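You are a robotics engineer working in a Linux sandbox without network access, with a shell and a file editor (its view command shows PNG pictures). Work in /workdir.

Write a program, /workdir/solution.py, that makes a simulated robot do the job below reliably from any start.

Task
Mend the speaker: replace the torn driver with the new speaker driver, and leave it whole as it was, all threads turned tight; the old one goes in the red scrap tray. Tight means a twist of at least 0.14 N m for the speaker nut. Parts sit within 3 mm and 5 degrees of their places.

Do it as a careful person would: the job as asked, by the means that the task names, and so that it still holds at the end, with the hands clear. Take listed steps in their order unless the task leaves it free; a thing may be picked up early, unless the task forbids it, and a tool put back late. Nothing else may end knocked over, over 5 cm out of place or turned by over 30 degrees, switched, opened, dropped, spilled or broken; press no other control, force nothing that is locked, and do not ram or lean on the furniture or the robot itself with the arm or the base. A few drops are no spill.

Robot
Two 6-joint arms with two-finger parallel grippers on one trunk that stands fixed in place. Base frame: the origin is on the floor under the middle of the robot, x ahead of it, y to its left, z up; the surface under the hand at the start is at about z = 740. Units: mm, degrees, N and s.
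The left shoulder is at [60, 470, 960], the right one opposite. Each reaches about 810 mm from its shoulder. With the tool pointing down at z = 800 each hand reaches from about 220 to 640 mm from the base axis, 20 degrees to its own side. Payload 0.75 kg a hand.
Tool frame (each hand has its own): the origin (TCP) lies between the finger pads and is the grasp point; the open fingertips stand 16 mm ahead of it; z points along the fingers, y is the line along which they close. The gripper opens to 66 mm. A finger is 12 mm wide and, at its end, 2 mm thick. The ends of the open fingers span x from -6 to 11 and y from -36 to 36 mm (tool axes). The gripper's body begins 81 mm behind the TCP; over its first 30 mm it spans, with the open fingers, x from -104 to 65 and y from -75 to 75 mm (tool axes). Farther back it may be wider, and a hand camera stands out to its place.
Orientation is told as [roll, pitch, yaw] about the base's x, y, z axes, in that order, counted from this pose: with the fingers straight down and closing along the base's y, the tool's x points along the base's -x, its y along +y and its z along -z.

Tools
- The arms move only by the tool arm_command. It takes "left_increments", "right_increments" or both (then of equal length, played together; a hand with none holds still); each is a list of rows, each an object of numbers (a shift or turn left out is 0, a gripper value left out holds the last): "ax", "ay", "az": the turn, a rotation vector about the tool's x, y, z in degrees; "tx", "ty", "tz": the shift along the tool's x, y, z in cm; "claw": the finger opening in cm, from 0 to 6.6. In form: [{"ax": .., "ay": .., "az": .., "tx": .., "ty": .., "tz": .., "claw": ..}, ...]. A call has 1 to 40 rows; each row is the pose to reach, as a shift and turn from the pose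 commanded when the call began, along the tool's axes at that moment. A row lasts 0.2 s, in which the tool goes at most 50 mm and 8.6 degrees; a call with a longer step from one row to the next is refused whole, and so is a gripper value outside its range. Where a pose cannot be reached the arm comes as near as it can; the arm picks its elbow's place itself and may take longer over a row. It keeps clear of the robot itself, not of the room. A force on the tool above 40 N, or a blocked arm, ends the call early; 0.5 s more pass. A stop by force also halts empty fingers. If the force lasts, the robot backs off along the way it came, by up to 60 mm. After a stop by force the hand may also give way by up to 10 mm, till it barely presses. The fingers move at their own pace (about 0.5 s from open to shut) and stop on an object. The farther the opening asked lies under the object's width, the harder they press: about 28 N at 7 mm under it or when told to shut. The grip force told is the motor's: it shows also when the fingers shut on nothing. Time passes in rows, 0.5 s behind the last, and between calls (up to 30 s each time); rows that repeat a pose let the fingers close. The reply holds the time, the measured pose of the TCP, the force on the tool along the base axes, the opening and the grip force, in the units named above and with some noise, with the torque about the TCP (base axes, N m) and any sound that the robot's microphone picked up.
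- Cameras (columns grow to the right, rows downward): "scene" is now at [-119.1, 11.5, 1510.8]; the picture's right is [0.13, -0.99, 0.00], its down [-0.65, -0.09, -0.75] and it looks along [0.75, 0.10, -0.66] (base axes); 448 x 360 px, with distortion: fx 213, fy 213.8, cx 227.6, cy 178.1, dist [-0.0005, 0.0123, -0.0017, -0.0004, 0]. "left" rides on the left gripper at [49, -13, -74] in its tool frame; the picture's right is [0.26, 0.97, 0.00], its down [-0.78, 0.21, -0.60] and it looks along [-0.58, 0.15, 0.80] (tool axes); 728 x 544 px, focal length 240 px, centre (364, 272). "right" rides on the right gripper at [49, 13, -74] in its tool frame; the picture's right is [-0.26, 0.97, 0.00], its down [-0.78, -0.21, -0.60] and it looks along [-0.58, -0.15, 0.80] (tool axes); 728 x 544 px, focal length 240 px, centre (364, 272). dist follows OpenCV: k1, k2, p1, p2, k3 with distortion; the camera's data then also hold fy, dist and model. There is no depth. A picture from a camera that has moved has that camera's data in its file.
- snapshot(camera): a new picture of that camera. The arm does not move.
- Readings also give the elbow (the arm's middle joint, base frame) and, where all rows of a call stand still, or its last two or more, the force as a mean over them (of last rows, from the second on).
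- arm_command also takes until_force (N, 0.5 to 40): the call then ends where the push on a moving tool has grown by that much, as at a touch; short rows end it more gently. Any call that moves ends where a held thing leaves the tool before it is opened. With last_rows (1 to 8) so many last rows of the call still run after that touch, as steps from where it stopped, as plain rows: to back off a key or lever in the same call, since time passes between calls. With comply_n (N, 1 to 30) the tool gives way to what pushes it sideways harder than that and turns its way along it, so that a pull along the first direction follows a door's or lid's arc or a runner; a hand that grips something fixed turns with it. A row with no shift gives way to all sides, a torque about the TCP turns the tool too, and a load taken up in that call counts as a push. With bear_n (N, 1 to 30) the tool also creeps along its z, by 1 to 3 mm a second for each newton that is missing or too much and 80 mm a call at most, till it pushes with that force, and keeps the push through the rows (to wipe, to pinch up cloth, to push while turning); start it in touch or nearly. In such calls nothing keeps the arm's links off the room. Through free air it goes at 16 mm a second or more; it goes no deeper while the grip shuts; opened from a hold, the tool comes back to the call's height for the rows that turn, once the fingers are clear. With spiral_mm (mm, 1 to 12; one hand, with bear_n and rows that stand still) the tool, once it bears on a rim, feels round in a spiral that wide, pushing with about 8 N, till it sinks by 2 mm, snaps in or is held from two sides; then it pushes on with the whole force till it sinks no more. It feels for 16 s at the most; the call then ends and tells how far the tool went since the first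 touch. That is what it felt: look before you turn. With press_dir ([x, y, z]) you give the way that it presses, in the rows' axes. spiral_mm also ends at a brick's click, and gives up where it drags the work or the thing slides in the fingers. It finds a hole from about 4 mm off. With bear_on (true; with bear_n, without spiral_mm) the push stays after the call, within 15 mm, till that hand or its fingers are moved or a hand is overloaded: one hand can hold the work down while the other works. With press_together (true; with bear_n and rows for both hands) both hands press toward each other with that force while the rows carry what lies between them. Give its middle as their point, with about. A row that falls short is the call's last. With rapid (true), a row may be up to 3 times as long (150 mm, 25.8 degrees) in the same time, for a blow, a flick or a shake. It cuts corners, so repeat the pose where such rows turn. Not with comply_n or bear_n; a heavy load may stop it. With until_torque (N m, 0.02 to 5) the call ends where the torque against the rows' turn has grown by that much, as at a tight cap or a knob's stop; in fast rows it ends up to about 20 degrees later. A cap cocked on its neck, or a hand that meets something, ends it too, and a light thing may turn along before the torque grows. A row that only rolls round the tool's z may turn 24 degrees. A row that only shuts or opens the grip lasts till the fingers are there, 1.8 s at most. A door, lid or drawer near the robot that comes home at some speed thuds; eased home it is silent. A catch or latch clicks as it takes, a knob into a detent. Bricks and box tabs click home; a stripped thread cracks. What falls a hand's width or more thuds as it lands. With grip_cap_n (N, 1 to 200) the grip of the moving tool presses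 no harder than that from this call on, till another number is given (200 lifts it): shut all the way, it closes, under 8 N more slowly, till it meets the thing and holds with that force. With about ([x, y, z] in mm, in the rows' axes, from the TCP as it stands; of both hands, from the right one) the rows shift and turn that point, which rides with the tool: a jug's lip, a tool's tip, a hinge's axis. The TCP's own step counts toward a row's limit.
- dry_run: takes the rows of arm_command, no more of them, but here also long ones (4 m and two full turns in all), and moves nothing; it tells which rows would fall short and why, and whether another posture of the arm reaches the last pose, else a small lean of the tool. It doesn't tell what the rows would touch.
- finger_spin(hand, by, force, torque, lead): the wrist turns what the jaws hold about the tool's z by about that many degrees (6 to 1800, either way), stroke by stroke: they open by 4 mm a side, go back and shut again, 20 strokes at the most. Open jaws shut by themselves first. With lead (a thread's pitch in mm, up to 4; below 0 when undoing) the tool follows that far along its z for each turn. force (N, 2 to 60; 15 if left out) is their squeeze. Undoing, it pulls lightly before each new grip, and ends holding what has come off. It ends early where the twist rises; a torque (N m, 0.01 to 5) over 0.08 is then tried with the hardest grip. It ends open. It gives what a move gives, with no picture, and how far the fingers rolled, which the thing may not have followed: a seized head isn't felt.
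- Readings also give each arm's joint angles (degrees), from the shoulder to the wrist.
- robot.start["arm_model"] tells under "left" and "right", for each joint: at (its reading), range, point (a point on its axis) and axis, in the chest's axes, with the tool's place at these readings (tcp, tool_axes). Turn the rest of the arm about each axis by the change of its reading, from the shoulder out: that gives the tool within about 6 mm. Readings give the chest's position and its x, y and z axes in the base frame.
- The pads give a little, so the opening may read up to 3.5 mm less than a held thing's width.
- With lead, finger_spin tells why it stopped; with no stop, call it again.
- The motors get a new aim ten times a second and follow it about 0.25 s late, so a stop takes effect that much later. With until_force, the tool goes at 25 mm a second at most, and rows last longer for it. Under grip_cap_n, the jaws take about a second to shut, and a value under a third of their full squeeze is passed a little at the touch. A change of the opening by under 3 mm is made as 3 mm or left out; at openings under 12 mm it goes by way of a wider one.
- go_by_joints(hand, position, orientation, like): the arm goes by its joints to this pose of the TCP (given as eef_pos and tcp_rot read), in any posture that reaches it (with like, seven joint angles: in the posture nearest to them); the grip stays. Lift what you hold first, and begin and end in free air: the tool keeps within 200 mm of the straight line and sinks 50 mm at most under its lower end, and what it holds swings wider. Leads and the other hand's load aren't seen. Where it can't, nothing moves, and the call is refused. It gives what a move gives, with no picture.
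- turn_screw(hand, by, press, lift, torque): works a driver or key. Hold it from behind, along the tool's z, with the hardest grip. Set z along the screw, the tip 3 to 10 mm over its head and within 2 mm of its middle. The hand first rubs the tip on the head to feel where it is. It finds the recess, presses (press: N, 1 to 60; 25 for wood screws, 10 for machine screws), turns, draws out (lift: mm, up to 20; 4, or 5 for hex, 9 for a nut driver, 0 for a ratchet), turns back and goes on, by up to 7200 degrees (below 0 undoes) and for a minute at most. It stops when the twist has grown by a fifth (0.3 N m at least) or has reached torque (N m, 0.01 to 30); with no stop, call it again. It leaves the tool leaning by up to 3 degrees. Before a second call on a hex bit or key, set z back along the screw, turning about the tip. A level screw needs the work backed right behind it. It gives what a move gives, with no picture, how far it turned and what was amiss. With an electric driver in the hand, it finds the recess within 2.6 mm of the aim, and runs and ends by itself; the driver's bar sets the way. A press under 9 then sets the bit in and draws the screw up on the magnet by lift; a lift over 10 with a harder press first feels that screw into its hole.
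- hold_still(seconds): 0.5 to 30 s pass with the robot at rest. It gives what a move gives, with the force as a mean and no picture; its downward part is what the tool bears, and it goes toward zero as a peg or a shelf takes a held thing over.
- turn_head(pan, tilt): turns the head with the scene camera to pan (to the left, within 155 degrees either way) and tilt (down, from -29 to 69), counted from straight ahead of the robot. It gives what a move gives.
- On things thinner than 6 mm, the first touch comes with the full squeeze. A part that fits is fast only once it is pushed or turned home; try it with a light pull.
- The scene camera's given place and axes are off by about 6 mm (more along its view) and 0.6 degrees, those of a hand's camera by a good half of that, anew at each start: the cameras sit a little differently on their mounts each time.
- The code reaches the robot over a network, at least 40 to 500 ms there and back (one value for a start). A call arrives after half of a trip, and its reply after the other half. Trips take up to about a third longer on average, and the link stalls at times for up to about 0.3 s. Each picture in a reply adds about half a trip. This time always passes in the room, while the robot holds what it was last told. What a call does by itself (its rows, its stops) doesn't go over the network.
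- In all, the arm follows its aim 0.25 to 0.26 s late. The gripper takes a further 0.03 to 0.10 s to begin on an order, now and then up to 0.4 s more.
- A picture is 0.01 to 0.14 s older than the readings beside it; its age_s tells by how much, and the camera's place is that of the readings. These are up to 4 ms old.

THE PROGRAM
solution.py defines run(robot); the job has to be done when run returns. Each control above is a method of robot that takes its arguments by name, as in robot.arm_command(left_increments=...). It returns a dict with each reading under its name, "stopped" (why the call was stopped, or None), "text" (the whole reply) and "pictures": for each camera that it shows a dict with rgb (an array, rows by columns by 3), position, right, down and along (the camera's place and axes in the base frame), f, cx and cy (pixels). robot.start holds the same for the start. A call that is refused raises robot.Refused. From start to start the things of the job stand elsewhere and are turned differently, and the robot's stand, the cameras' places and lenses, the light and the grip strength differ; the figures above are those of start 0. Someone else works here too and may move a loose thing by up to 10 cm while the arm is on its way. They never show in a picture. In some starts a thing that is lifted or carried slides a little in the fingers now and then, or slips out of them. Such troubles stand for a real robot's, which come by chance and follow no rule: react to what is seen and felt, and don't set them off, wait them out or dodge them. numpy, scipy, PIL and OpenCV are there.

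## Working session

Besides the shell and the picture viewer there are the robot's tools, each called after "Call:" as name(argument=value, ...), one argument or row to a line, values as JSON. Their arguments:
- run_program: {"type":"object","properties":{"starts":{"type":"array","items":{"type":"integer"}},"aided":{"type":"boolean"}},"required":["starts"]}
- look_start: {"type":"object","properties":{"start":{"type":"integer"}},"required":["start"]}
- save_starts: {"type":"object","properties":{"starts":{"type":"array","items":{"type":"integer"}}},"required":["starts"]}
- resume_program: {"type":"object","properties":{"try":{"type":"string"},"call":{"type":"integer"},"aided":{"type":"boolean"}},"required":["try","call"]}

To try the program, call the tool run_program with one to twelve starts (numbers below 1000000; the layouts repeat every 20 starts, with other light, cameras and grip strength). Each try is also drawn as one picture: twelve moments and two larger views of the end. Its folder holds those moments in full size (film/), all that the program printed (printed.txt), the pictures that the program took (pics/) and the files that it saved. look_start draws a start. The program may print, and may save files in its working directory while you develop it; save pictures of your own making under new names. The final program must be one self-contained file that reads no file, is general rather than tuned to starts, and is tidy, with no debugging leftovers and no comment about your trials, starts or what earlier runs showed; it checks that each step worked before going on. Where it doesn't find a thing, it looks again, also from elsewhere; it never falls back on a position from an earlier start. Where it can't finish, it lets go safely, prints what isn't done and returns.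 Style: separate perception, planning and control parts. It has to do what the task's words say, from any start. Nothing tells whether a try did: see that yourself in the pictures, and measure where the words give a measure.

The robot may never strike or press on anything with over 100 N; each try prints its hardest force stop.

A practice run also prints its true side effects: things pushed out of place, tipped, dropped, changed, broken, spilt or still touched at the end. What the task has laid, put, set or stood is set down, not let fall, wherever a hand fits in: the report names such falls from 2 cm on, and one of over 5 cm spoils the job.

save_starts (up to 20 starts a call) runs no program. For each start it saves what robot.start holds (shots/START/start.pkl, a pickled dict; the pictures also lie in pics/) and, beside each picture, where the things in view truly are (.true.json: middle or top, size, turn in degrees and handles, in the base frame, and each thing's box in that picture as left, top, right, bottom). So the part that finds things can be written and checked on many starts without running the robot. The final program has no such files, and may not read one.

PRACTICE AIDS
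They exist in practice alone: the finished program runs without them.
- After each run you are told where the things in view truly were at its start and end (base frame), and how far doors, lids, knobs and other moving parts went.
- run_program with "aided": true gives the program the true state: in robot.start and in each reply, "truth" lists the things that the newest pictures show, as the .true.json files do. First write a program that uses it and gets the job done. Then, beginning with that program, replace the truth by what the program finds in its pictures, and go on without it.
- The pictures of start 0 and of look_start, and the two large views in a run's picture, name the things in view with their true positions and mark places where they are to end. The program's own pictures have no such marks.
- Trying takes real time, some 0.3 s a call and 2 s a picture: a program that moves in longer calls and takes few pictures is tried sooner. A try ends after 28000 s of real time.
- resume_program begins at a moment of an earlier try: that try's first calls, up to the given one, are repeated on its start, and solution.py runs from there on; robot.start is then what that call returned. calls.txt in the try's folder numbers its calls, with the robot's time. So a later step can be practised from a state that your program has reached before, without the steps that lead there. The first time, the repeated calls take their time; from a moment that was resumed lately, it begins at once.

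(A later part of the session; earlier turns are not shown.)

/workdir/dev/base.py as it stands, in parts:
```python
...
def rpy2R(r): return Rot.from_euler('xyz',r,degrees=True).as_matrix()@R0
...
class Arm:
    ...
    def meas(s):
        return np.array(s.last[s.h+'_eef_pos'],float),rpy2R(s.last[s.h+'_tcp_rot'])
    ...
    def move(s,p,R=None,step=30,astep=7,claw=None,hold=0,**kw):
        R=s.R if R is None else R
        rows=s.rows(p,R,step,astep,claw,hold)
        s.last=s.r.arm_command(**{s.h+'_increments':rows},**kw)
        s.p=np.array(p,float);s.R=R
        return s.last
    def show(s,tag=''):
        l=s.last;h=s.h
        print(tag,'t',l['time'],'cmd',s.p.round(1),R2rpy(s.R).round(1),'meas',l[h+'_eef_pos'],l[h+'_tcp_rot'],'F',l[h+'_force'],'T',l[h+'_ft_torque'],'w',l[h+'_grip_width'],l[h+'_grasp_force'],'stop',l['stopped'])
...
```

```bash
cd /workdir; ls -R runs/003_start0; cat runs/003_start0/printed.txt | head -40; cat runs/003_start0/calls.txt | cut -c1-200
python3 -c "
import cv2,numpy as np,glob
f=sorted(glob.glob('runs/003_start0/pics/*left.png'));print(f)
ims=[cv2.rotate(cv2.imread(x),cv2.ROTATE_180) for x in f[-7:-3]]
cv2.imwrite('pics/a.png',np.vstack([np.hstack(ims[:2]),np.hstack(ims[2:4])]))
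"
```

```text
runs/003_start0:
calls.txt
film
film.png
pics
printed.txt
solution.py

runs/003_start0/film:
00_0s.png
01_0s.png
02_7s.png
03_7s.png
04_7s.png
05_12s.png
06_12s.png
07_18s.png
08_18s.png
09_18s.png
10_22s.png
11_22s.png

runs/003_start0/pics:
000_left.json
000_left.png
000_right.json
000_right.png
000_scene.json
000_scene.png
003_left.json
003_left.png
006_left.json
006_left.png
008_left.json
008_left.png
010_left.json
010_left.png
013_left.json
013_left.png
015_left.json
015_left.png
018_left.json
018_left.png
[{'name': 'speaker body', 'centre': [518.0, 199.0, 789.0], 'size': [180.0, 56.0, 79.0], 'yaw': -121.0, 'tilt': 0, 'foot_top_z': [750.0, 829.0]}, {'name': 'speaker driver', 'centre': [446.0, -21.0, 763.0], 'size': [40.0, 40.0, 26.0], 'yaw': 27.0, 'tilt': 0, 'foot_top_z': [750.0, 776.0]}, {'name': 'speaker grille', 'centre': [518.0, 199.0, 817.0], 'size': [180.0, 56.0, 42.0], 'yaw': -121.0, 'tilt': 0, 'foot_top_z': [796.0, 838.0]}, {'name': 'red scrap tray', 'top': [558.0, -215.0, 744.0], 'size': [80.0, 90.0], 'yaw': -94.0}, {'name': 'work board', 'centre': [541.0, 184.0, 745.0], 'size': [630.0, 550.0, 10.0], 'yaw': -94.0, 'tilt': 0, 'foot_top_z': [740.0, 750.0]}, {'name': 'speaker leaflet', 'centre': [714.0, 173.0, 883.0], 'size': [420.0, 193.0, 265.0], 'yaw': -94.0, 'tilt': 0, 'foot_top_z': [750.0, 1015.0]}, {'name': 'scrap tray', 'centre': [558.0, -215.0, 750.0], 'size': [90.0, 100.0, 20.0], 'yaw': -94.0, 'tilt': 0, 'foot_top_z': [740.0, 760.0]}]
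 t 2.1 cmd [ 330. -250. 1020.] [0. 0. 0.] meas [330.7, -247.2, 1019.3] [0.3, 0.1, -0.3] F [3.9, 4.5, 0.3] T [-0.05, 0.0, -0.04] w 66.1 0.1 stop None
dict_keys(['stopped', 'text', 'time', 'left_eef_pos', 'left_tcp_rot', 'left_force', 'left_ft_torque', 'left_grip_width', 'left_grasp_force', 'left_joint angles', 'left_elbow', 'right_eef_pos', 'right_tcp_rot', 'right_force', 'right_ft_torque', 'right_grip_width', 'right_grasp_force', 'right_joint angles', 'right_elbow', "right joints allow a turn about the tool's z of", 'chest position', 'chest axes', 'head pan, tilt', 'truth', 'pictures'])
time: 2.1
left_eef_pos: [425.1, 324.8, 1029.0]
left_tcp_rot: [0.5, 1.2, -0.2]
left_force: [-0.9, 0.5, 0.2]
left_ft_torque: [-0.08, -0.02, 0.01]
left_grip_width: 66.1
left_grasp_force: 0.1
left_joint angles: [21.7, 7.5, 0.0, 86.5, 0.0, 87.4, 21.5]
left_elbow: [150.8, 433.9, 1249.7]
right_eef_pos: [330.7, -247.2, 1019.3]
right_tcp_rot: [0.3, 0.1, -0.3]
right_force: [3.9, 4.5, 0.3]
right_ft_torque: [-0.05, 0.0, -0.04]
right_grip_width: 66.1
right_grasp_force: 0.1
right_joint angles: [39.3, -1.2, 0.0, 99.3, 0.3, 81.9, 39.5]
right_elbow: [101.1, -435.9, 1260.9]
right joints allow a turn about the tool's z of: [130.0, -210.0]
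chest position: [0.1, 0.2, 960.0]
chest axes: [[1.0, 0.0, 0.0], [0.0, 1.0, 0.0], [0.0, 0.0, 1.0]]
head pan, tilt: [7.5, 41.1]
dict_keys([])
 t 4.5 cmd [450. 200. 980.] [  0. -35.   0.] meas [451.4, 201.6, 985.0] [0.0, -35.6, 0.2] F [1.2, -0.4, 2.2] T [0.08, 0.08, 0.0] w 66.1 0.2 stop None
dict_keys(['stopped', 'text', 'taken', 'truth', 'pictures']) taken
 t 7.2 cmd [560. 270. 960.] [  0. -35.   0.] meas [557.7, 270.9, 959.0] [0.1, -34.8, 0.3] F [-5.5, 1.9, -0.7] T [0.0, 0.04, 0.09] w 66.1 0.1 stop None
 t 9.7 cmd [560. 170. 960.] [  0. -35.   0.] meas [558.0, 170.8, 958.9] [0.5, -34.8, -0.3] F [-4.9, 4.4, -0.4] T [-0.08, -0.01, -0.09] w 66.1 0.2 stop None
 t 12.1 cmd [560.  70. 960.] [  0. -35.   0.] meas [560.0, 72.0, 959.4] [0.7, -35.1, -0.3] F [-6.3, 8.0, -1.1] T [-0.01, -0.07, 0.0] w 66.1 0.0 stop None
 t 15.1 cmd [500. 200. 960.] [  0.   0. -31.] meas [500.9, 197.6, 951.2] [0.2, 0.9, -31.0] F [7.8, -5.1, 0.4] T [-0.02, -0.07, 0.11] w 66.1 0.1 stop None
 t 17.4 cmd [518. 199. 900.] [  0.   0. -31.] meas [518.4, 196.7, 904.8] [0.2, -0.4, -31.1] F [0.5, -0.8, 2.4] T [0.09, 0.02, 0.07] w 66.1 0.1 stop None
 t 21.6 cmd [518. 199. 900.] [ 0.  0. 59.] meas [518.3, 197.1, 901.2] [-0.2, -0.2, 58.4] F [-0.2, -1.0, 1.0] T [0.04, 0.04, -0.05] w 66.1 0.0 stop None
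[{'name': 'speaker body', 'centre': [518.0, 199.0, 789.0], 'size': [180.0, 56.0, 79.0], 'yaw': -121.0, 'tilt': 0, 'foot_top_z': [750.0, 829.0]}, {'name': 'speaker driver', 'centre': [446.0, -21.0, 763.0], 'size': [40.0, 40.0, 26.0], 'yaw': 27.0, 'tilt': 0, 'foot_top_z': [750.0, 776.0]}, {'name': 'speaker grille', 'centre': [518.0, 199.0, 817.0], 'size': [180.0, 56.0, 42.0], 'yaw': -121.0, 'tilt': 0, 'foot_top_z': [796.0, 838.0]}, {'name': 'red scrap tray', 'top': [558.0, -215.0, 744.0], 'size': [80.0, 90.0], 'yaw': -94.0}, {'name': 'work board', 'centre': [541.0, 184.0, 745.0], 'size': [630.0, 550.0, 10.0], 'yaw': -94.0, 'tilt': 0, 'foot_top_z': [740.0, 750.0]}, {'name': 'speaker leaflet', 'centre': [714.0, 173.0, 883.0], 'size': [420.0, 193.0, 265.0], 'yaw': -94.0, 'tilt': 0, 'foot_top_z': [750.0, 1015.0]}, {'name': 'scrap tray', 'centre': [558.0, -215.0, 750.0], 'size': [90.0, 100.0, 20.0], 'yaw': -94.0, 'tilt': 0, 'foot_top_z': [740.0, 760.0]}]
1 2.1 s arm_command
2 4.5 s arm_command
3 4.9 s snapshot
4 7.2 s arm_command
5 7.5 s snapshot
6 9.7 s arm_command
7 10.0 s snapshot
8 12.1 s arm_command
9 12.4 s snapshot
10 15.1 s arm_command
11 15.4 s snapshot
12 17.4 s arm_command
13 17.7 s snapshot
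14 21.6 s arm_command
15 21.8 s snapshot
['runs/003_start0/pics/000_left.png', 'runs/003_start0/pics/003_left.png', 'runs/003_start0/pics/006_left.png', 'runs/003_start0/pics/008_left.png', 'runs/003_start0/pics/010_left.png', 'runs/003_start0/pics/013_left.png', 'runs/003_start0/pics/015_left.png', 'runs/003_start0/pics/018_left.png']
```

View /workdir/pics/a.png

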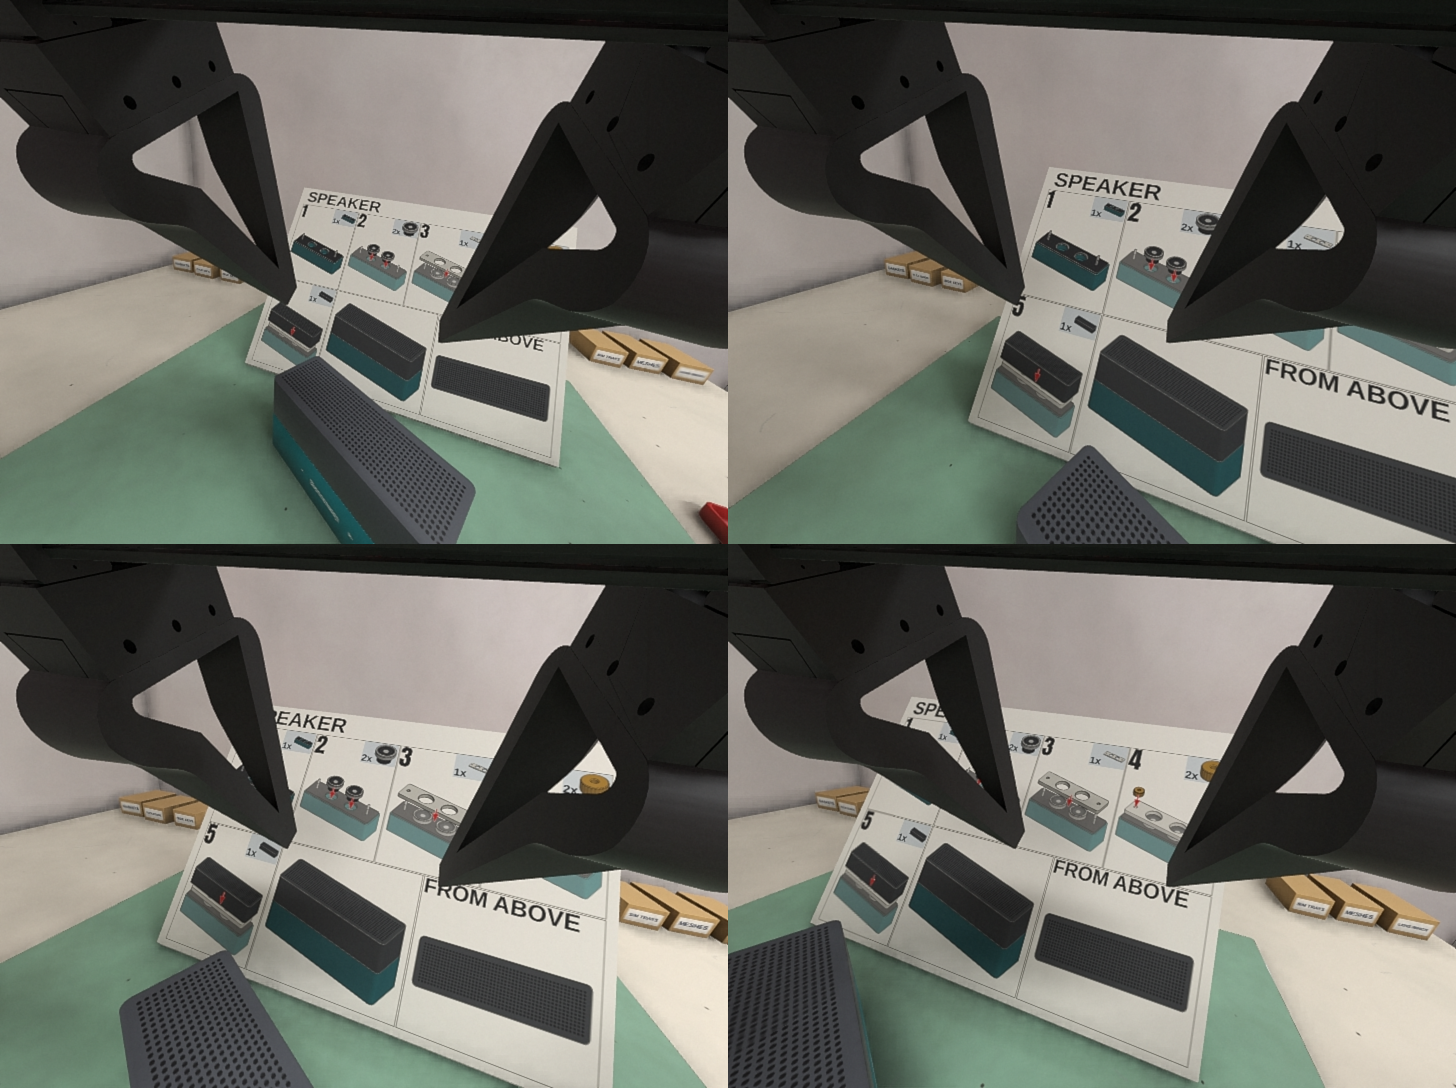

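```bash
cd /workdir; python3 -c "
import cv2,numpy as np,glob
f=sorted(glob.glob('runs/003_start0/pics/*left.png'));print(f)
ims=[cv2.rotate(cv2.imread(x),cv2.ROTATE_180) for x in f[-3:]]
cv2.imwrite('pics/a.png',np.vstack([np.hstack(ims[:2]),np.hstack([ims[2],ims[2]*0])]))
a=cv2.rotate(cv2.imread(f[2]),cv2.ROTATE_180)[160:340,280:520]
b=cv2.rotate(cv2.imread(f[4]),cv2.ROTATE_180)[160:340,280:520]
cv2.imwrite('pics/b.png',cv2.resize(np.hstack([a,b]),None,fx=3.5,fy=3.5,interpolation=cv2.INTER_CUBIC))
"
```

```text
['runs/003_start0/pics/000_left.png', 'runs/003_start0/pics/003_left.png', 'runs/003_start0/pics/006_left.png', 'runs/003_start0/pics/008_left.png', 'runs/003_start0/pics/010_left.png', 'runs/003_start0/pics/013_left.png', 'runs/003_start0/pics/015_left.png', 'runs/003_start0/pics/018_left.png']
```

View /workdir/pics/a.png

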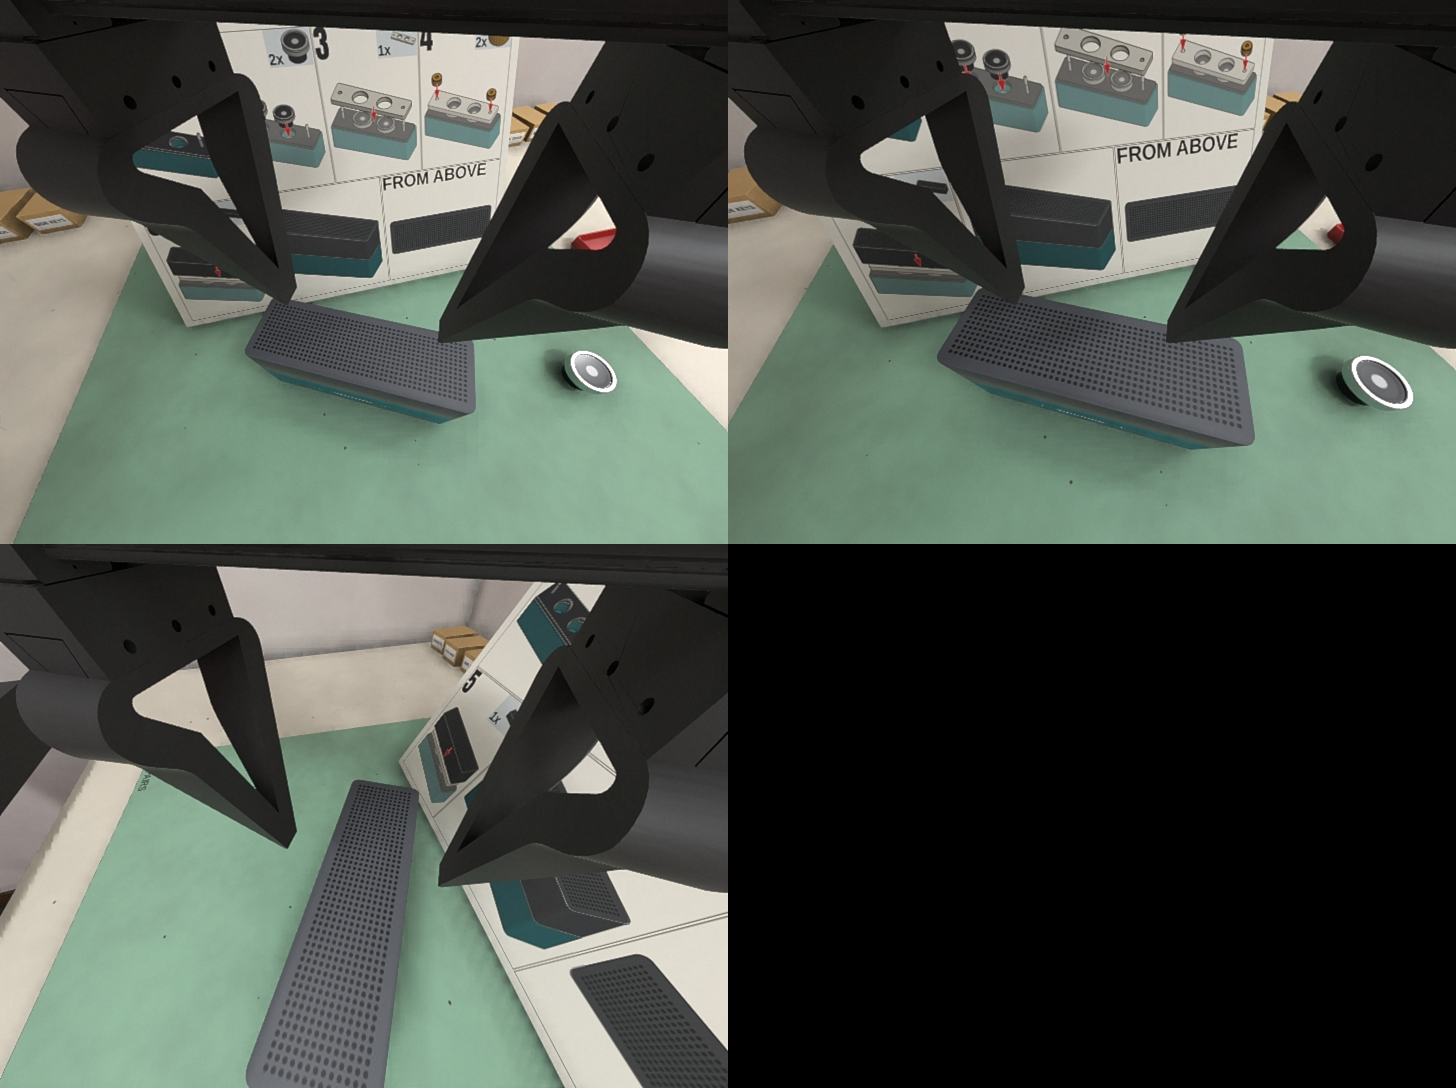

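View /workdir/pics/b.png

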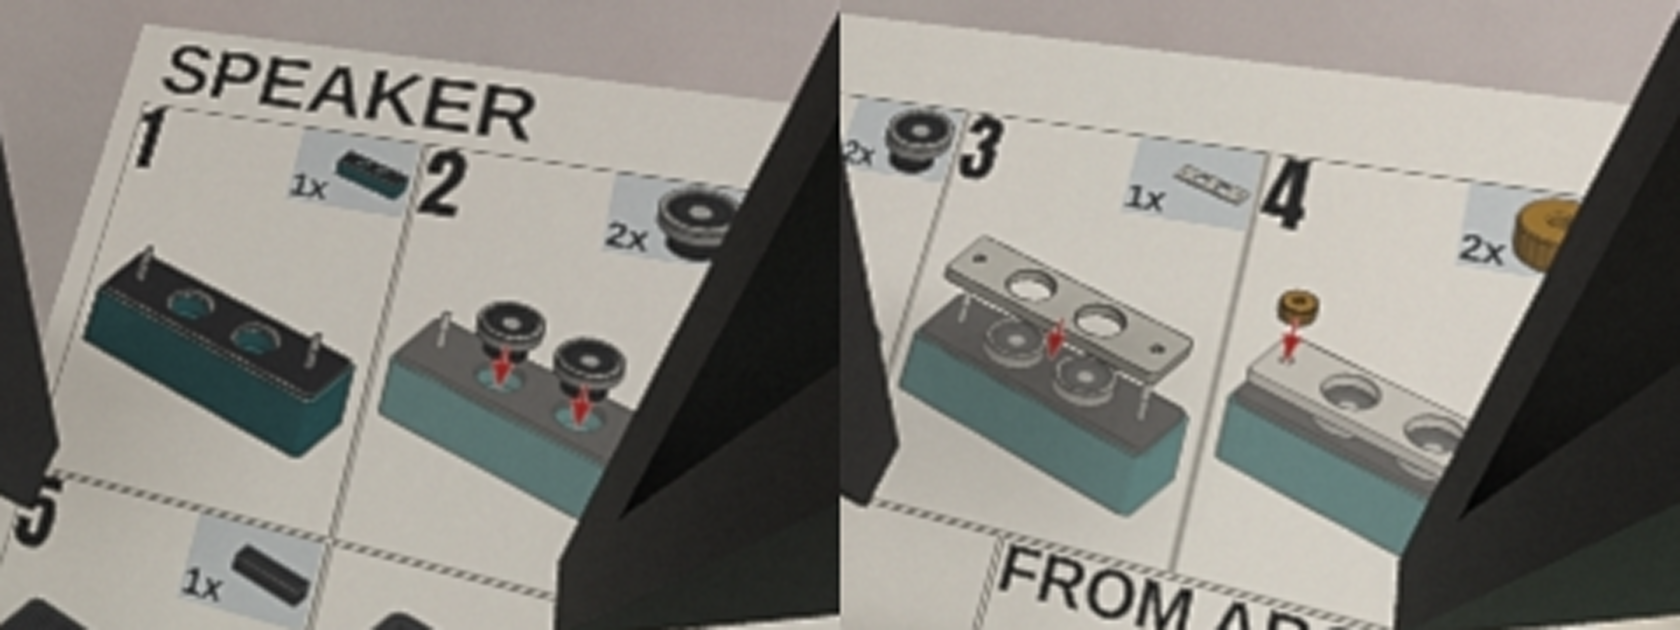

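```bash
cd /workdir; cat > dev/e1.py <<'EOF'
def snap(robot,c):
    r=robot.snapshot(camera=c);return r
def run(robot):
    L=Arm(robot,'left');Rr=Arm(robot,'right')
    r=Rr.move([330,-150,1000],rpy2R([0,0,0]));Rr.show()
    r=Rr.move([400,20,900],rpy2R([0,-30,60]));Rr.show()
    L.move([518,199,900],rpy2R([0,0,59]),hold=2);L.show();
    L.move([518,199,865],rpy2R([0,0,59]),hold=2,step=10);L.show();r=robot.snapshot(camera='left');snap(robot,'right')
    L.move([518,199,825],rpy2R([0,0,59]),hold=2,step=5,until_force=8);L.show();r=robot.snapshot(camera='left');snap(robot,'right')
    L.move(L.p,claw=0,hold=3);L.show();snap(robot,'left');snap(robot,'right')
    for z in (830,835,845,860,900):
        L.move([518,199,z],hold=2,step=5);L.show();print(L.last['text'].split('\n')[0:2],[ (t['name'],t['centre']) for t in L.last['truth'] if 'speaker' in t['name']])
    snap(robot,'left');r=snap(robot,'right');print(r['truth'])
EOF
cat dev/base.py dev/e1.py > solution.py
```

```text
(no output)
```

Call:
run_program(
  starts=[0],
  aided=true,
)

```text
start 0: the program ran to its end; ended at 27 s after 19 calls; force stops 0; side effects: sk grille is still touched; picture: runs/004_start0/film.png
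truly, at the start (base frame, mm): speaker body middle [518.0, 199.0, 789.0], turned -121.0 degrees; speaker driver middle [446.0, -21.0, 763.0], turned 27.0 degrees; speaker grille middle [518.0, 199.0, 817.0], turned -121.0 degrees; red scrap tray top [558.0, -215.0, 744.0], turned -94.0 degrees; work board middle [541.0, 184.0, 745.0], turned -94.0 degrees; speaker leaflet middle [714.0, 173.0, 883.0], turned -94.0 degrees; scrap tray middle [558.0, -215.0, 750.0], turned -94.0 degrees
truly, at the end (base frame, mm): speaker body middle [510.0, 203.0, 833.0], turned -120.0 degrees; speaker driver middle [446.0, -21.0, 763.0], turned 27.0 degrees; speaker grille middle [513.0, 202.0, 861.0], turned -120.0 degrees; red scrap tray top [558.0, -215.0, 744.0], turned -94.0 degrees; work board middle [541.0, 184.0, 745.0], turned -94.0 degrees; speaker leaflet middle [714.0, 173.0, 883.0], turned -94.0 degrees; scrap tray middle [558.0, -215.0, 750.0], turned -94.0 degrees
4.0, 173.0, 883.0])]
 t 19.5 cmd [518. 199. 835.] [ 0.  0. 59.] meas [518.7, 200.8, 829.4] [0.5, -0.2, 59.1] F [-3.5, 1.2, -4.9] T [-0.26, -0.26, 0.06] w 55.4 27.9 stop None
['time: 19.5', 'left_eef_pos: [518.7, 200.8, 829.4]'] [('speaker body', [517.0, 199.0, 790.0]), ('speaker driver', [446.0, -21.0, 763.0]), ('speaker grille', [518.0, 199.0, 818.0]), ('speaker leaflet', [714.0, 173.0, 883.0])]
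 t 21.1 cmd [518. 199. 845.] [ 0.  0. 59.] meas [514.1, 203.5, 829.8] [2.1, -0.2, 59.3] F [-3.9, 2.6, -7.7] T [-0.09, -0.08, 0.04] w 55.4 27.7 stop None
['time: 21.1', 'left_eef_pos: [514.1, 203.5, 829.8]'] [('speaker body', [511.0, 203.0, 791.0]), ('speaker driver', [446.0, -21.0, 763.0]), ('speaker grille', [513.0, 202.0, 819.0]), ('speaker leaflet', [714.0, 173.0, 883.0])]
 t 22.9 cmd [518. 199. 860.] [ 0.  0. 59.] meas [512.6, 204.3, 835.4] [3.1, -0.2, 59.2] F [-0.8, 0.8, -10.4] T [-0.1, -0.08, 0.07] w 55.4 28.0 stop None
['time: 22.9', 'left_eef_pos: [512.6, 204.3, 835.4]'] [('speaker body', [509.0, 204.0, 796.0]), ('speaker driver', [446.0, -21.0, 763.0]), ('speaker grille', [511.0, 203.0, 824.0]), ('speaker leaflet', [714.0, 173.0, 883.0])]
 t 25.7 cmd [518. 199. 900.] [ 0.  0. 59.] meas [513.6, 203.6, 871.7] [3.5, -0.2, 59.2] F [1.8, -0.9, -10.4] T [-0.02, -0.09, 0.03] w 55.4 27.9 stop None
['time: 25.7', 'left_eef_pos: [513.6, 203.6, 871.7]'] [('speaker body', [510.0, 203.0, 833.0]), ('speaker driver', [446.0, -21.0, 763.0]), ('speaker grille', [512.0, 202.0, 860.0]), ('speaker leaflet', [714.0, 173.0, 883.0])]
[{'name': 'speaker body', 'centre': [510.0, 203.0, 833.0], 'size': [180.0, 56.0, 79.0], 'yaw': -120.0, 'tilt': 5, 'foot_top_z': [791.0, 875.0]}, {'name': 'speaker driver', 'centre': [446.0, -21.0, 763.0], 'size': [40.0, 40.0, 26.0], 'yaw': 27.0, 'tilt': 0, 'foot_top_z': [750.0, 776.0]}, {'name': 'speaker grille', 'centre': [512.0, 202.0, 860.0], 'size': [180.0, 56.0, 42.0], 'yaw': -120.0, 'tilt': 5, 'foot_top_z': [837.0, 884.0]}, {'name': 'red scrap tray', 'top': [558.0, -215.0, 744.0], 'size': [80.0, 90.0], 'yaw': -94.0}, {'name': 'work board', 'centre': [541.0, 184.0, 745.0], 'size': [630.0, 550.0, 10.0], 'yaw': -94.0, 'tilt': 0, 'foot_top_z': [740.0, 750.0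]}, {'name': 'speaker leaflet', 'centre': [714.0, 173.0, 883.0], 'size': [420.0, 193.0, 265.0], 'yaw': -94.0, 'tilt': 0, 'foot_top_z': [750.0, 1015.0]}, {'name': 'scrap tray', 'centre': [558.0, -215.0, 750.0], 'size': [90.0, 100.0, 20.0], 'yaw': -94.0, 'tilt': 0, 'foot_top_z': [740.0, 760.0]}]
```

```bash
cd /workdir; cut -c1-260 runs/004_start0/printed.txt | head -30; ls runs/004_start0/pics; cat > dev/mont.py <<'EOF'
import cv2,numpy as np,glob,sys
# usage: mont.py out cols scale files...
out,cols,sc=sys.argv[1],int(sys.argv[2]),float(sys.argv[3])
ims=[]
for f in sys.argv[4:]:
    im=cv2.imread(f)
    if 'scene' not in f and 'film' not in f and im.shape[1]==728: im=cv2.rotate(im,cv2.ROTATE_180)
    im=cv2.resize(im,(728,544)) if im.shape[:2]!=(544,728) else im
    im=cv2.resize(im,None,fx=sc,fy=sc,interpolation=cv2.INTER_AREA if sc<1 else cv2.INTER_CUBIC)
    cv2.putText(im,f.split('/')[-1],(5,15),0,0.5,(0,255,255),1)
    ims.append(im)
while len(ims)%cols: ims.append(ims[0]*0)
cv2.imwrite(out,np.vstack([np.hstack(ims[i:i+cols]) for i in range(0,len(ims),cols)]))
EOF
python3 dev/mont.py pics/a.png 2 1 $(ls runs/004_start0/pics/*.png | tail -8 | grep -v xx | sed -n '1,2p;5,8p')
```

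```text
 t 1.5 cmd [ 330. -150. 1000.] [0. 0. 0.] meas [330.1, -147.4, 997.4] [-0.3, 0.3, -0.3] F [4.0, 6.0, 0.0] T [-0.02, 0.0, -0.04] w 66.1 0.1 stop None
 t 4.3 cmd [400.  20. 900.] [  0. -30.  60.] meas [399.5, 15.3, 900.6] [-0.1, -29.6, 59.4] F [-4.1, -5.4, 1.5] T [-0.07, 0.01, -0.03] w 66.1 0.2 stop None
 t 7.3 cmd [518. 199. 900.] [ 0.  0. 59.] meas [519.2, 200.8, 901.4] [0.4, 0.0, 59.0] F [-5.3, 3.2, -1.7] T [-0.02, -0.02, -0.04] w 66.1 0.1 stop None
 t 9.3 cmd [518. 199. 865.] [ 0.  0. 59.] meas [521.3, 199.6, 870.3] [-0.5, -0.1, 59.0] F [1.1, -0.1, 2.7] T [0.0, 0.02, -0.04] w 66.1 0.0 stop None
 t 13.1 cmd [518. 199. 825.] [ 0.  0. 59.] meas [521.6, 199.2, 830.3] [-0.5, -0.1, 58.9] F [1.2, 0.5, 1.7] T [0.02, 0.11, -0.05] w 66.1 0.1 stop None
 t 15.8 cmd [518. 199. 825.] [ 0.  0. 59.] meas [520.1, 199.8, 829.0] [-0.1, -0.2, 58.9] F [-5.5, 3.2, 3.0] T [-0.19, -0.07, -0.03] w 55.4 27.6 stop None
 t 18.1 cmd [518. 199. 830.] [ 0.  0. 59.] meas [520.1, 199.7, 829.1] [-0.1, -0.2, 58.9] F [0.9, 0.8, -0.9] T [-0.24, -0.24, 0.0] w 55.4 27.9 stop None
['time: 18.1', 'left_eef_pos: [520.1, 199.7, 829.1]'] [('speaker body', [519.0, 198.0, 790.0]), ('speaker driver', [446.0, -21.0, 763.0]), ('speaker grille', [519.0, 198.0, 818.0]), ('speaker leaflet', [714.0, 173.0, 883.0])]
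 t 19.5 cmd [518. 199. 835.] [ 0.  0. 59.] meas [518.7, 200.8, 829.4] [0.5, -0.2, 59.1] F [-3.5, 1.2, -4.9] T [-0.26, -0.26, 0.06] w 55.4 27.9 stop None
['time: 19.5', 'left_eef_pos: [518.7, 200.8, 829.4]'] [('speaker body', [517.0, 199.0, 790.0]), ('speaker driver', [446.0, -21.0, 763.0]), ('speaker grille', [518.0, 199.0, 818.0]), ('speaker leaflet', [714.0, 173.0, 883.0])]
 t 21.1 cmd [518. 199. 845.] [ 0.  0. 59.] meas [514.1, 203.5, 829.8] [2.1, -0.2, 59.3] F [-3.9, 2.6, -7.7] T [-0.09, -0.08, 0.04] w 55.4 27.7 stop None
['time: 21.1', 'left_eef_pos: [514.1, 203.5, 829.8]'] [('speaker body', [511.0, 203.0, 791.0]), ('speaker driver', [446.0, -21.0, 763.0]), ('speaker grille', [513.0, 202.0, 819.0]), ('speaker leaflet', [714.0, 173.0, 883.0])]
 t 22.9 cmd [518. 199. 860.] [ 0.  0. 59.] meas [512.6, 204.3, 835.4] [3.1, -0.2, 59.2] F [-0.8, 0.8, -10.4] T [-0.1, -0.08, 0.07] w 55.4 28.0 stop None
['time: 22.9', 'left_eef_pos: [512.6, 204.3, 835.4]'] [('speaker body', [509.0, 204.0, 796.0]), ('speaker driver', [446.0, -21.0, 763.0]), ('speaker grille', [511.0, 203.0, 824.0]), ('speaker leaflet', [714.0, 173.0, 883.0])]
 t 25.7 cmd [518. 199. 900.] [ 0.  0. 59.] meas [513.6, 203.6, 871.7] [3.5, -0.2, 59.2] F [1.8, -0.9, -10.4] T [-0.02, -0.09, 0.03] w 55.4 27.9 stop None
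['time: 25.7', 'left_eef_pos: [513.6, 203.6, 871.7]'] [('speaker body', [510.0, 203.0, 833.0]), ('speaker driver', [446.0, -21.0, 763.0]), ('speaker grille', [512.0, 202.0, 860.0]), ('speaker leaflet', [714.0, 173.0, 883.0])]
[{'name': 'speaker body', 'centre': [510.0, 203.0, 833.0], 'size': [180.0, 56.0, 79.0], 'yaw': -120.0, 'tilt': 5, 'foot_top_z': [791.0, 875.0]}, {'name': 'speaker driver', 'centre': [446.0, -21.0, 763.0], 'size': [40.0, 40.0, 26.0], 'yaw': 27.0, 'tilt': 0, 'fo
000_left.json
000_left.png
000_right.json
000_right.png
000_scene.json
000_scene.png
006_left.json
006_left.png
007_right.json
007_right.png
010_left.json
010_left.png
011_right.json
011_right.png
013_left.json
013_left.png
014_right.json
014_right.png
022_left.json
022_left.png
023_right.json
023_right.png
```

View /workdir/pics/a.png

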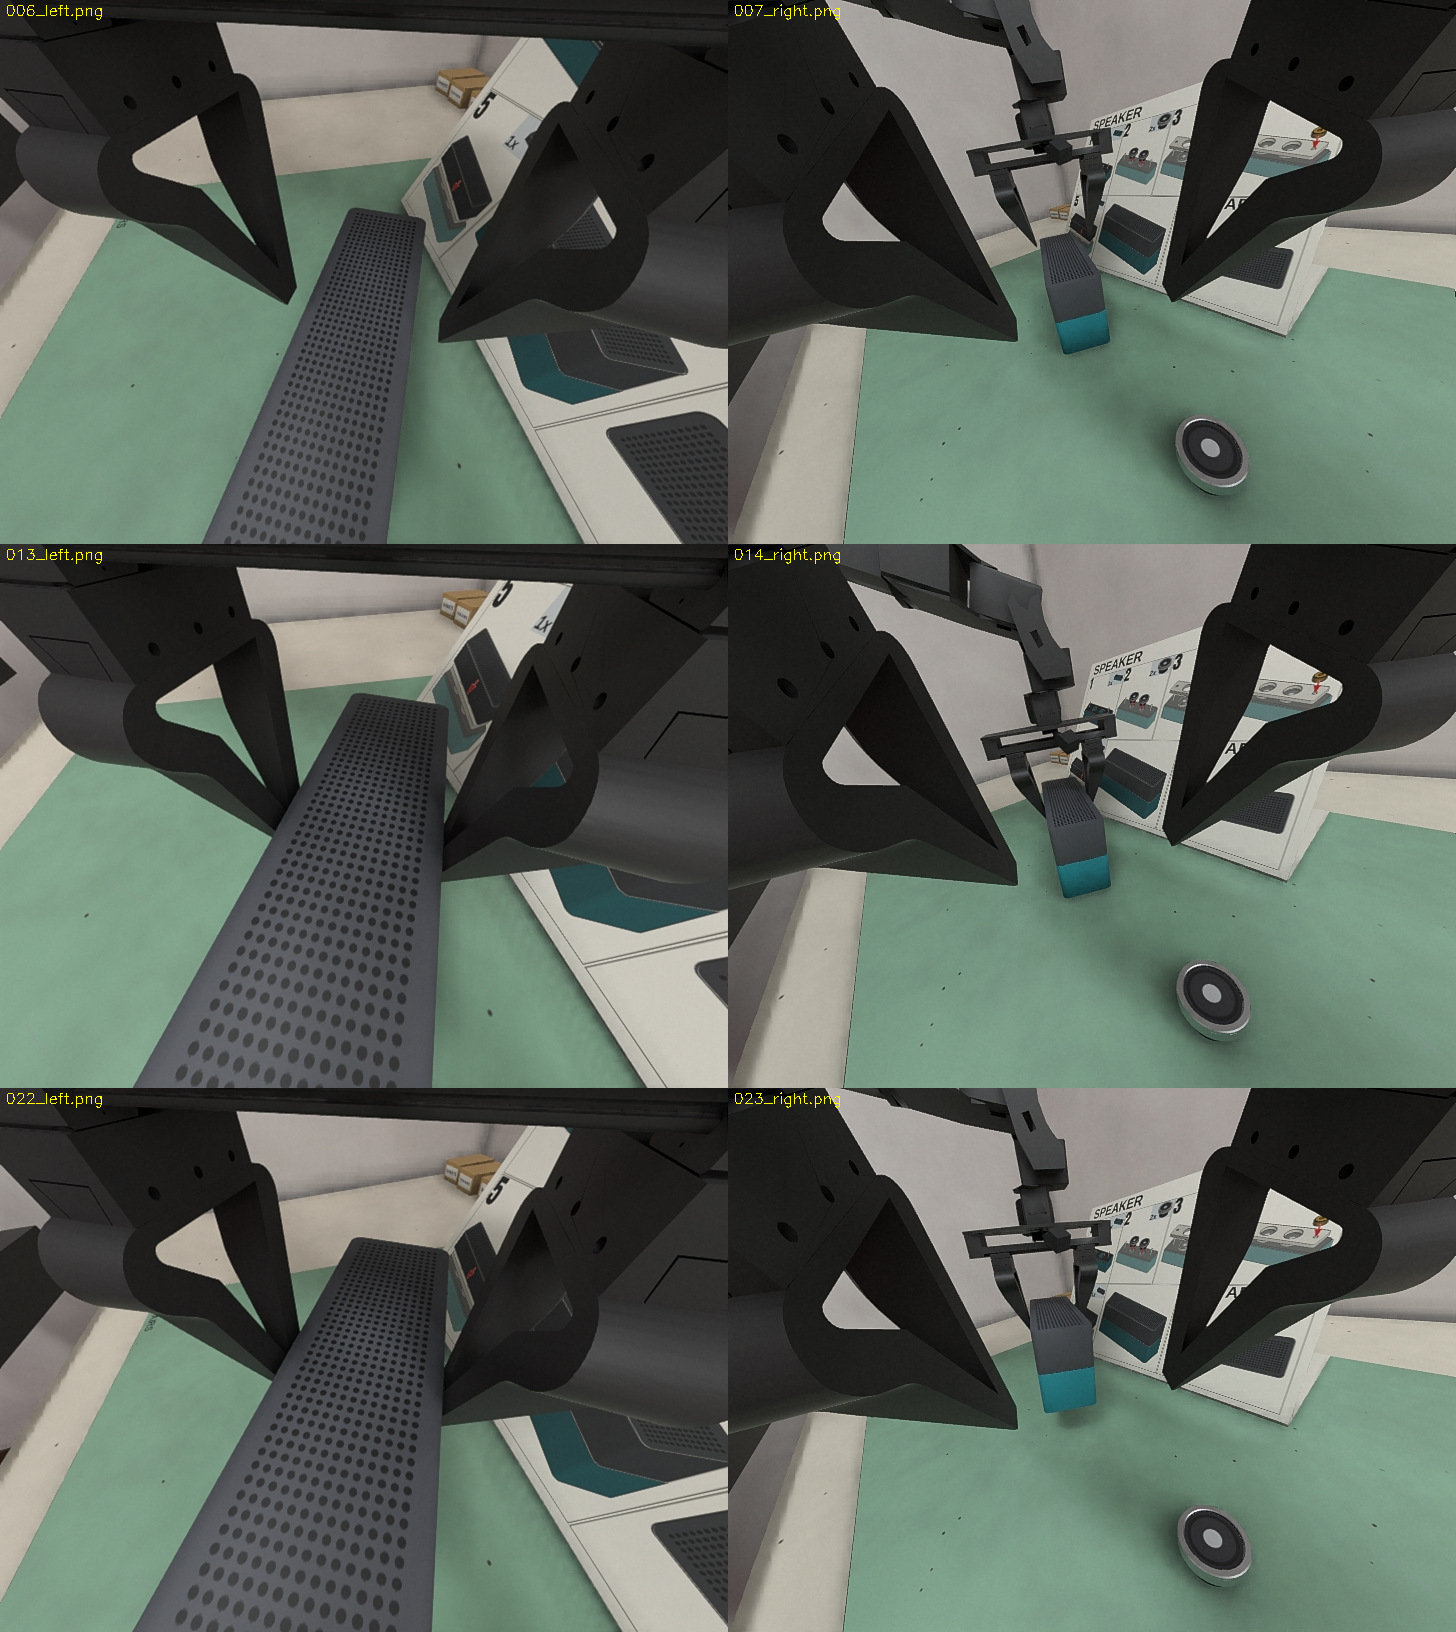

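```bash
cd /workdir; cat >> dev/base.py <<'EOF'
J=[0,1,3,4,5,6]
class Kin:
    def __init__(s,start,hand):
        m=start['arm_model'][hand]
        s.c=np.array(start['chest position'],float);s.A=np.array(start['chest axes'],float).T
        s.at=np.array(m['at'])[J];s.rng=np.array(m['range'])[J]
        s.pt=np.array(m['point'])[J]@s.A.T+s.c;ax=np.array(m['axis'])[J]@s.A.T;s.ax=ax/np.linalg.norm(ax,axis=1)[:,None]
        s.tcp=s.A@np.array(m['tcp'])+s.c
        U,_,V=np.linalg.svd(s.A@np.array(m['tool_axes']).T);s.T=U@V
    def fk(s,q,jac=False):
        R=np.eye(3);t=np.zeros(3);P=[];W=[]
        for i in range(6):
            P.append(R@s.pt[i]+t);W.append(R@s.ax[i])
            r=cv2.Rodrigues(s.ax[i]*np.radians(q[i]-s.at[i]))[0]
            t=t+R@(s.pt[i]-r@s.pt[i]);R=R@r
        p=R@s.tcp+t
        if jac:
            P=np.array(P);W=np.array(W)
            return p,R@s.T,np.vstack([np.cross(W,p-P).T*np.pi/180,W.T])
        return p,R@s.T
    def ik(s,p,R,q0):
        q=np.array(q0,float)
        for _ in range(60):
            a,B,Jm=s.fk(q,True)
            e=np.r_[p-a,Rot.from_matrix(R@B.T).as_rotvec(degrees=True)]
            if np.abs(e).max()<1e-4: break
            d=np.linalg.solve(Jm.T@Jm+1e-4*np.eye(6),Jm.T@e)
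            q+=d*min(1,15/np.abs(d).max())
        return q,np.abs(e).max()
EOF
cat > dev/e1.py <<'EOF'
def run(robot):
    log=[]
    for hand,poses in (('left',[([450,250,900],[0,0,30]),([350,50,900],[0,0,-40])]),('right',[([400,-200,900],[0,0,0])])):
        A=Arm(robot,hand);K=Kin(robot.start,hand)
        if hand=='left':
            B=Arm(robot,'right');B.move([330,-300,1020],rpy2R([0,0,0]))
        else:
            A=B;L.move([330,300,1020],rpy2R([0,0,0]))
        for p,r in poses:
            A.move(p,rpy2R(r),hold=2);A.show()
            q0,_=K.ik(A.p,A.R,np.array(A.last[hand+'_joint angles'])[J])
            def go(q,tag):
                A.move(*K.fk(q),hold=1)
                l=A.last
                qm,_=K.ik(*A.meas(),q)
                log.append((hand,tag,l['time'],q.copy(),qm,np.array(l[hand+'_joint angles'])[J],l[hand+'_force'],l[hand+'_ft_torque']))
            # all joints together, triangle wave
            for a in list(np.arange(0,2.01,.2))+list(np.arange(1.8,-2.01,-.2))+list(np.arange(-1.8,0.01,.2)):
                go(q0+a,'tri')
            for k in range(3):
                robot.hold_still(seconds=2);go(q0,'rest')
        L=A
    pickle.dump(log,open('log.pkl','wb'))
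EOF
cat dev/base.py dev/e1.py > solution.py
```

```text
(no output)
```

Call:
run_program(
  starts=[0,1,2],
)

```text
start 0: the program ran to its end; ended at 197 s after 146 calls; force stops 0; side effects: none; picture: runs/005_start0/film.png
truly, at the start (base frame, mm): speaker body middle [518.0, 199.0, 789.0], turned -121.0 degrees; speaker driver middle [446.0, -21.0, 763.0], turned 27.0 degrees; speaker grille middle [518.0, 199.0, 817.0], turned -121.0 degrees; red scrap tray top [558.0, -215.0, 744.0], turned -94.0 degrees; work board middle [541.0, 184.0, 745.0], turned -94.0 degrees; speaker leaflet middle [714.0, 173.0, 883.0], turned -94.0 degrees; scrap tray middle [558.0, -215.0, 750.0], turned -94.0 degrees
truly, at the end (base frame, mm): speaker body middle [518.0, 199.0, 789.0], turned -121.0 degrees; speaker driver middle [446.0, -21.0, 763.0], turned 27.0 degrees; speaker grille middle [518.0, 199.0, 817.0], turned -121.0 degrees; red scrap tray top [558.0, -215.0, 744.0], turned -94.0 degrees; scrap tray middle [558.0, -215.0, 750.0], turned -94.0 degrees; work board middle [541.0, 184.0, 745.0], turned -94.0 degrees; speaker leaflet middle [714.0, 173.0, 883.0], turned -94.0 degrees
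 t 4.9 cmd [450. 250. 900.] [ 0.  0. 30.] meas [449.3, 251.4, 902.6] [0.0, -0.1, 29.8] F [-2.7, 1.8, 0.6] T [0.09, 0.04, -0.05] w 66.1 0.2 stop None
 t 69.6 cmd [350.  50. 900.] [  0.   0. -40.] meas [351.5, 53.9, 899.2] [0.7, 0.2, -39.4] F [-3.4, 6.2, -0.5] T [-0.01, -0.07, 0.08] w 66.1 0.0 stop None
 t 135.4 cmd [ 400. -200.  900.] [0. 0. 0.] meas [397.5, -202.1, 901.6] [0.3, 0.4, -0.3] F [-4.1, -3.3, 0.6] T [-0.02, 0.1, 0.04] w 66.1 0.0 stop None

start 1: the program ran to its end; ended at 162 s after 146 calls; force stops 0; side effects: none; picture: runs/005_start1/film.png
truly, at the start (base frame, mm): speaker body middle [492.0, 384.0, 789.0], turned -72.0 degrees; speaker driver middle [509.0, 171.0, 763.0], turned 33.0 degrees; speaker grille middle [492.0, 384.0, 817.0], turned -72.0 degrees; red scrap tray top [565.0, -197.0, 744.0], turned -117.0 degrees; work board middle [542.0, 226.0, 745.0], turned -91.0 degrees; scrap tray middle [565.0, -197.0, 750.0], turned -117.0 degrees
truly, at the end (base frame, mm): speaker body middle [492.0, 384.0, 789.0], turned -72.0 degrees; speaker driver middle [509.0, 171.0, 763.0], turned 33.0 degrees; speaker grille middle [492.0, 384.0, 817.0], turned -72.0 degrees; red scrap tray top [565.0, -197.0, 744.0], turned -117.0 degrees; scrap tray middle [565.0, -197.0, 750.0], turned -117.0 degrees; work board middle [542.0, 226.0, 745.0], turned -91.0 degrees; speaker leaflet middle [716.0, 224.0, 883.0], turned -91.0 degrees
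 t 5.8 cmd [450. 250. 900.] [ 0.  0. 30.] meas [448.7, 254.7, 899.5] [0.7, 0.0, 29.8] F [-4.8, 3.3, -0.2] T [-0.03, 0.1, -0.03] w 66.0 0.0 stop None
 t 58.5 cmd [350.  50. 900.] [  0.   0. -40.] meas [351.6, 53.3, 897.7] [0.8, 0.6, -39.6] F [-3.9, 5.0, -0.2] T [-0.09, 0.0, 0.08] w 66.0 0.1 stop None
 t 112.8 cmd [ 400. -200.  900.] [0. 0. 0.] meas [396.2, -203.1, 901.4] [0.5, 0.6, 0.1] F [-4.0, -4.0, -0.5] T [-0.1, 0.07, 0.06] w 66.0 0.0 stop None

start 2: the program ran to its end; ended at 189 s after 146 calls; force stops 0; side effects: none; picture: runs/005_start2/film.png
truly, at the start (base frame, mm): speaker body middle [437.0, 280.0, 789.0], turned -131.0 degrees; speaker driver middle [552.0, 124.0, 763.0], turned -155.0 degrees; speaker grille middle [437.0, 280.0, 817.0], turned -131.0 degrees; red scrap tray top [547.0, -194.0, 744.0], turned -71.0 degrees; work board middle [551.0, 243.0, 745.0], turned -93.0 degrees; speaker leaflet middle [724.0, 233.0, 883.0], turned -93.0 degrees; scrap tray middle [547.0, -194.0, 750.0], turned -71.0 degrees
truly, at the end (base frame, mm): speaker body middle [437.0, 280.0, 789.0], turned -131.0 degrees; speaker driver middle [552.0, 124.0, 763.0], turned -155.0 degrees; speaker grille middle [437.0, 280.0, 817.0], turned -131.0 degrees; red scrap tray top [547.0, -194.0, 744.0], turned -71.0 degrees; scrap tray middle [547.0, -194.0, 750.0], turned -71.0 degrees; work board middle [551.0, 243.0, 745.0], turned -93.0 degrees; speaker leaflet middle [724.0, 233.0, 883.0], turned -93.0 degrees
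 t 5.2 cmd [450. 250. 900.] [ 0.  0. 30.] meas [448.7, 250.7, 899.1] [0.4, 0.1, 29.6] F [-4.1, 2.2, 0.6] T [0.03, -0.05, -0.08] w 65.9 0.0 stop None
 t 66.8 cmd [350.  50. 900.] [  0.   0. -40.] meas [350.8, 54.7, 897.9] [0.8, 0.3, -39.4] F [-4.8, 5.4, -0.1] T [-0.11, 0.0, 0.05] w 65.9 0.1 stop None
 t 130.4 cmd [ 400. -200.  900.] [0. 0. 0.] meas [397.0, -202.5, 901.4] [0.6, 0.7, -0.2] F [-4.1, -3.2, -0.9] T [-0.04, 0.09, 0.04] w 65.9 0.1 stop None
```

```bash
cd /workdir; ls runs runs/*_start1; python3 -c "import matplotlib" 
```

```text
runs:
002_start1
003_start0
004_start0
005_start0
005_start1
005_start2

runs/002_start1:
pics

runs/005_start1:
calls.txt
film
film.png
log.pkl
pics
printed.txt
solution.pyTraceback (most recent call last):
  File "<string>", line 1, in <module>
    import matplotlib
ModuleNotFoundError: No module named 'matplotlib'
```

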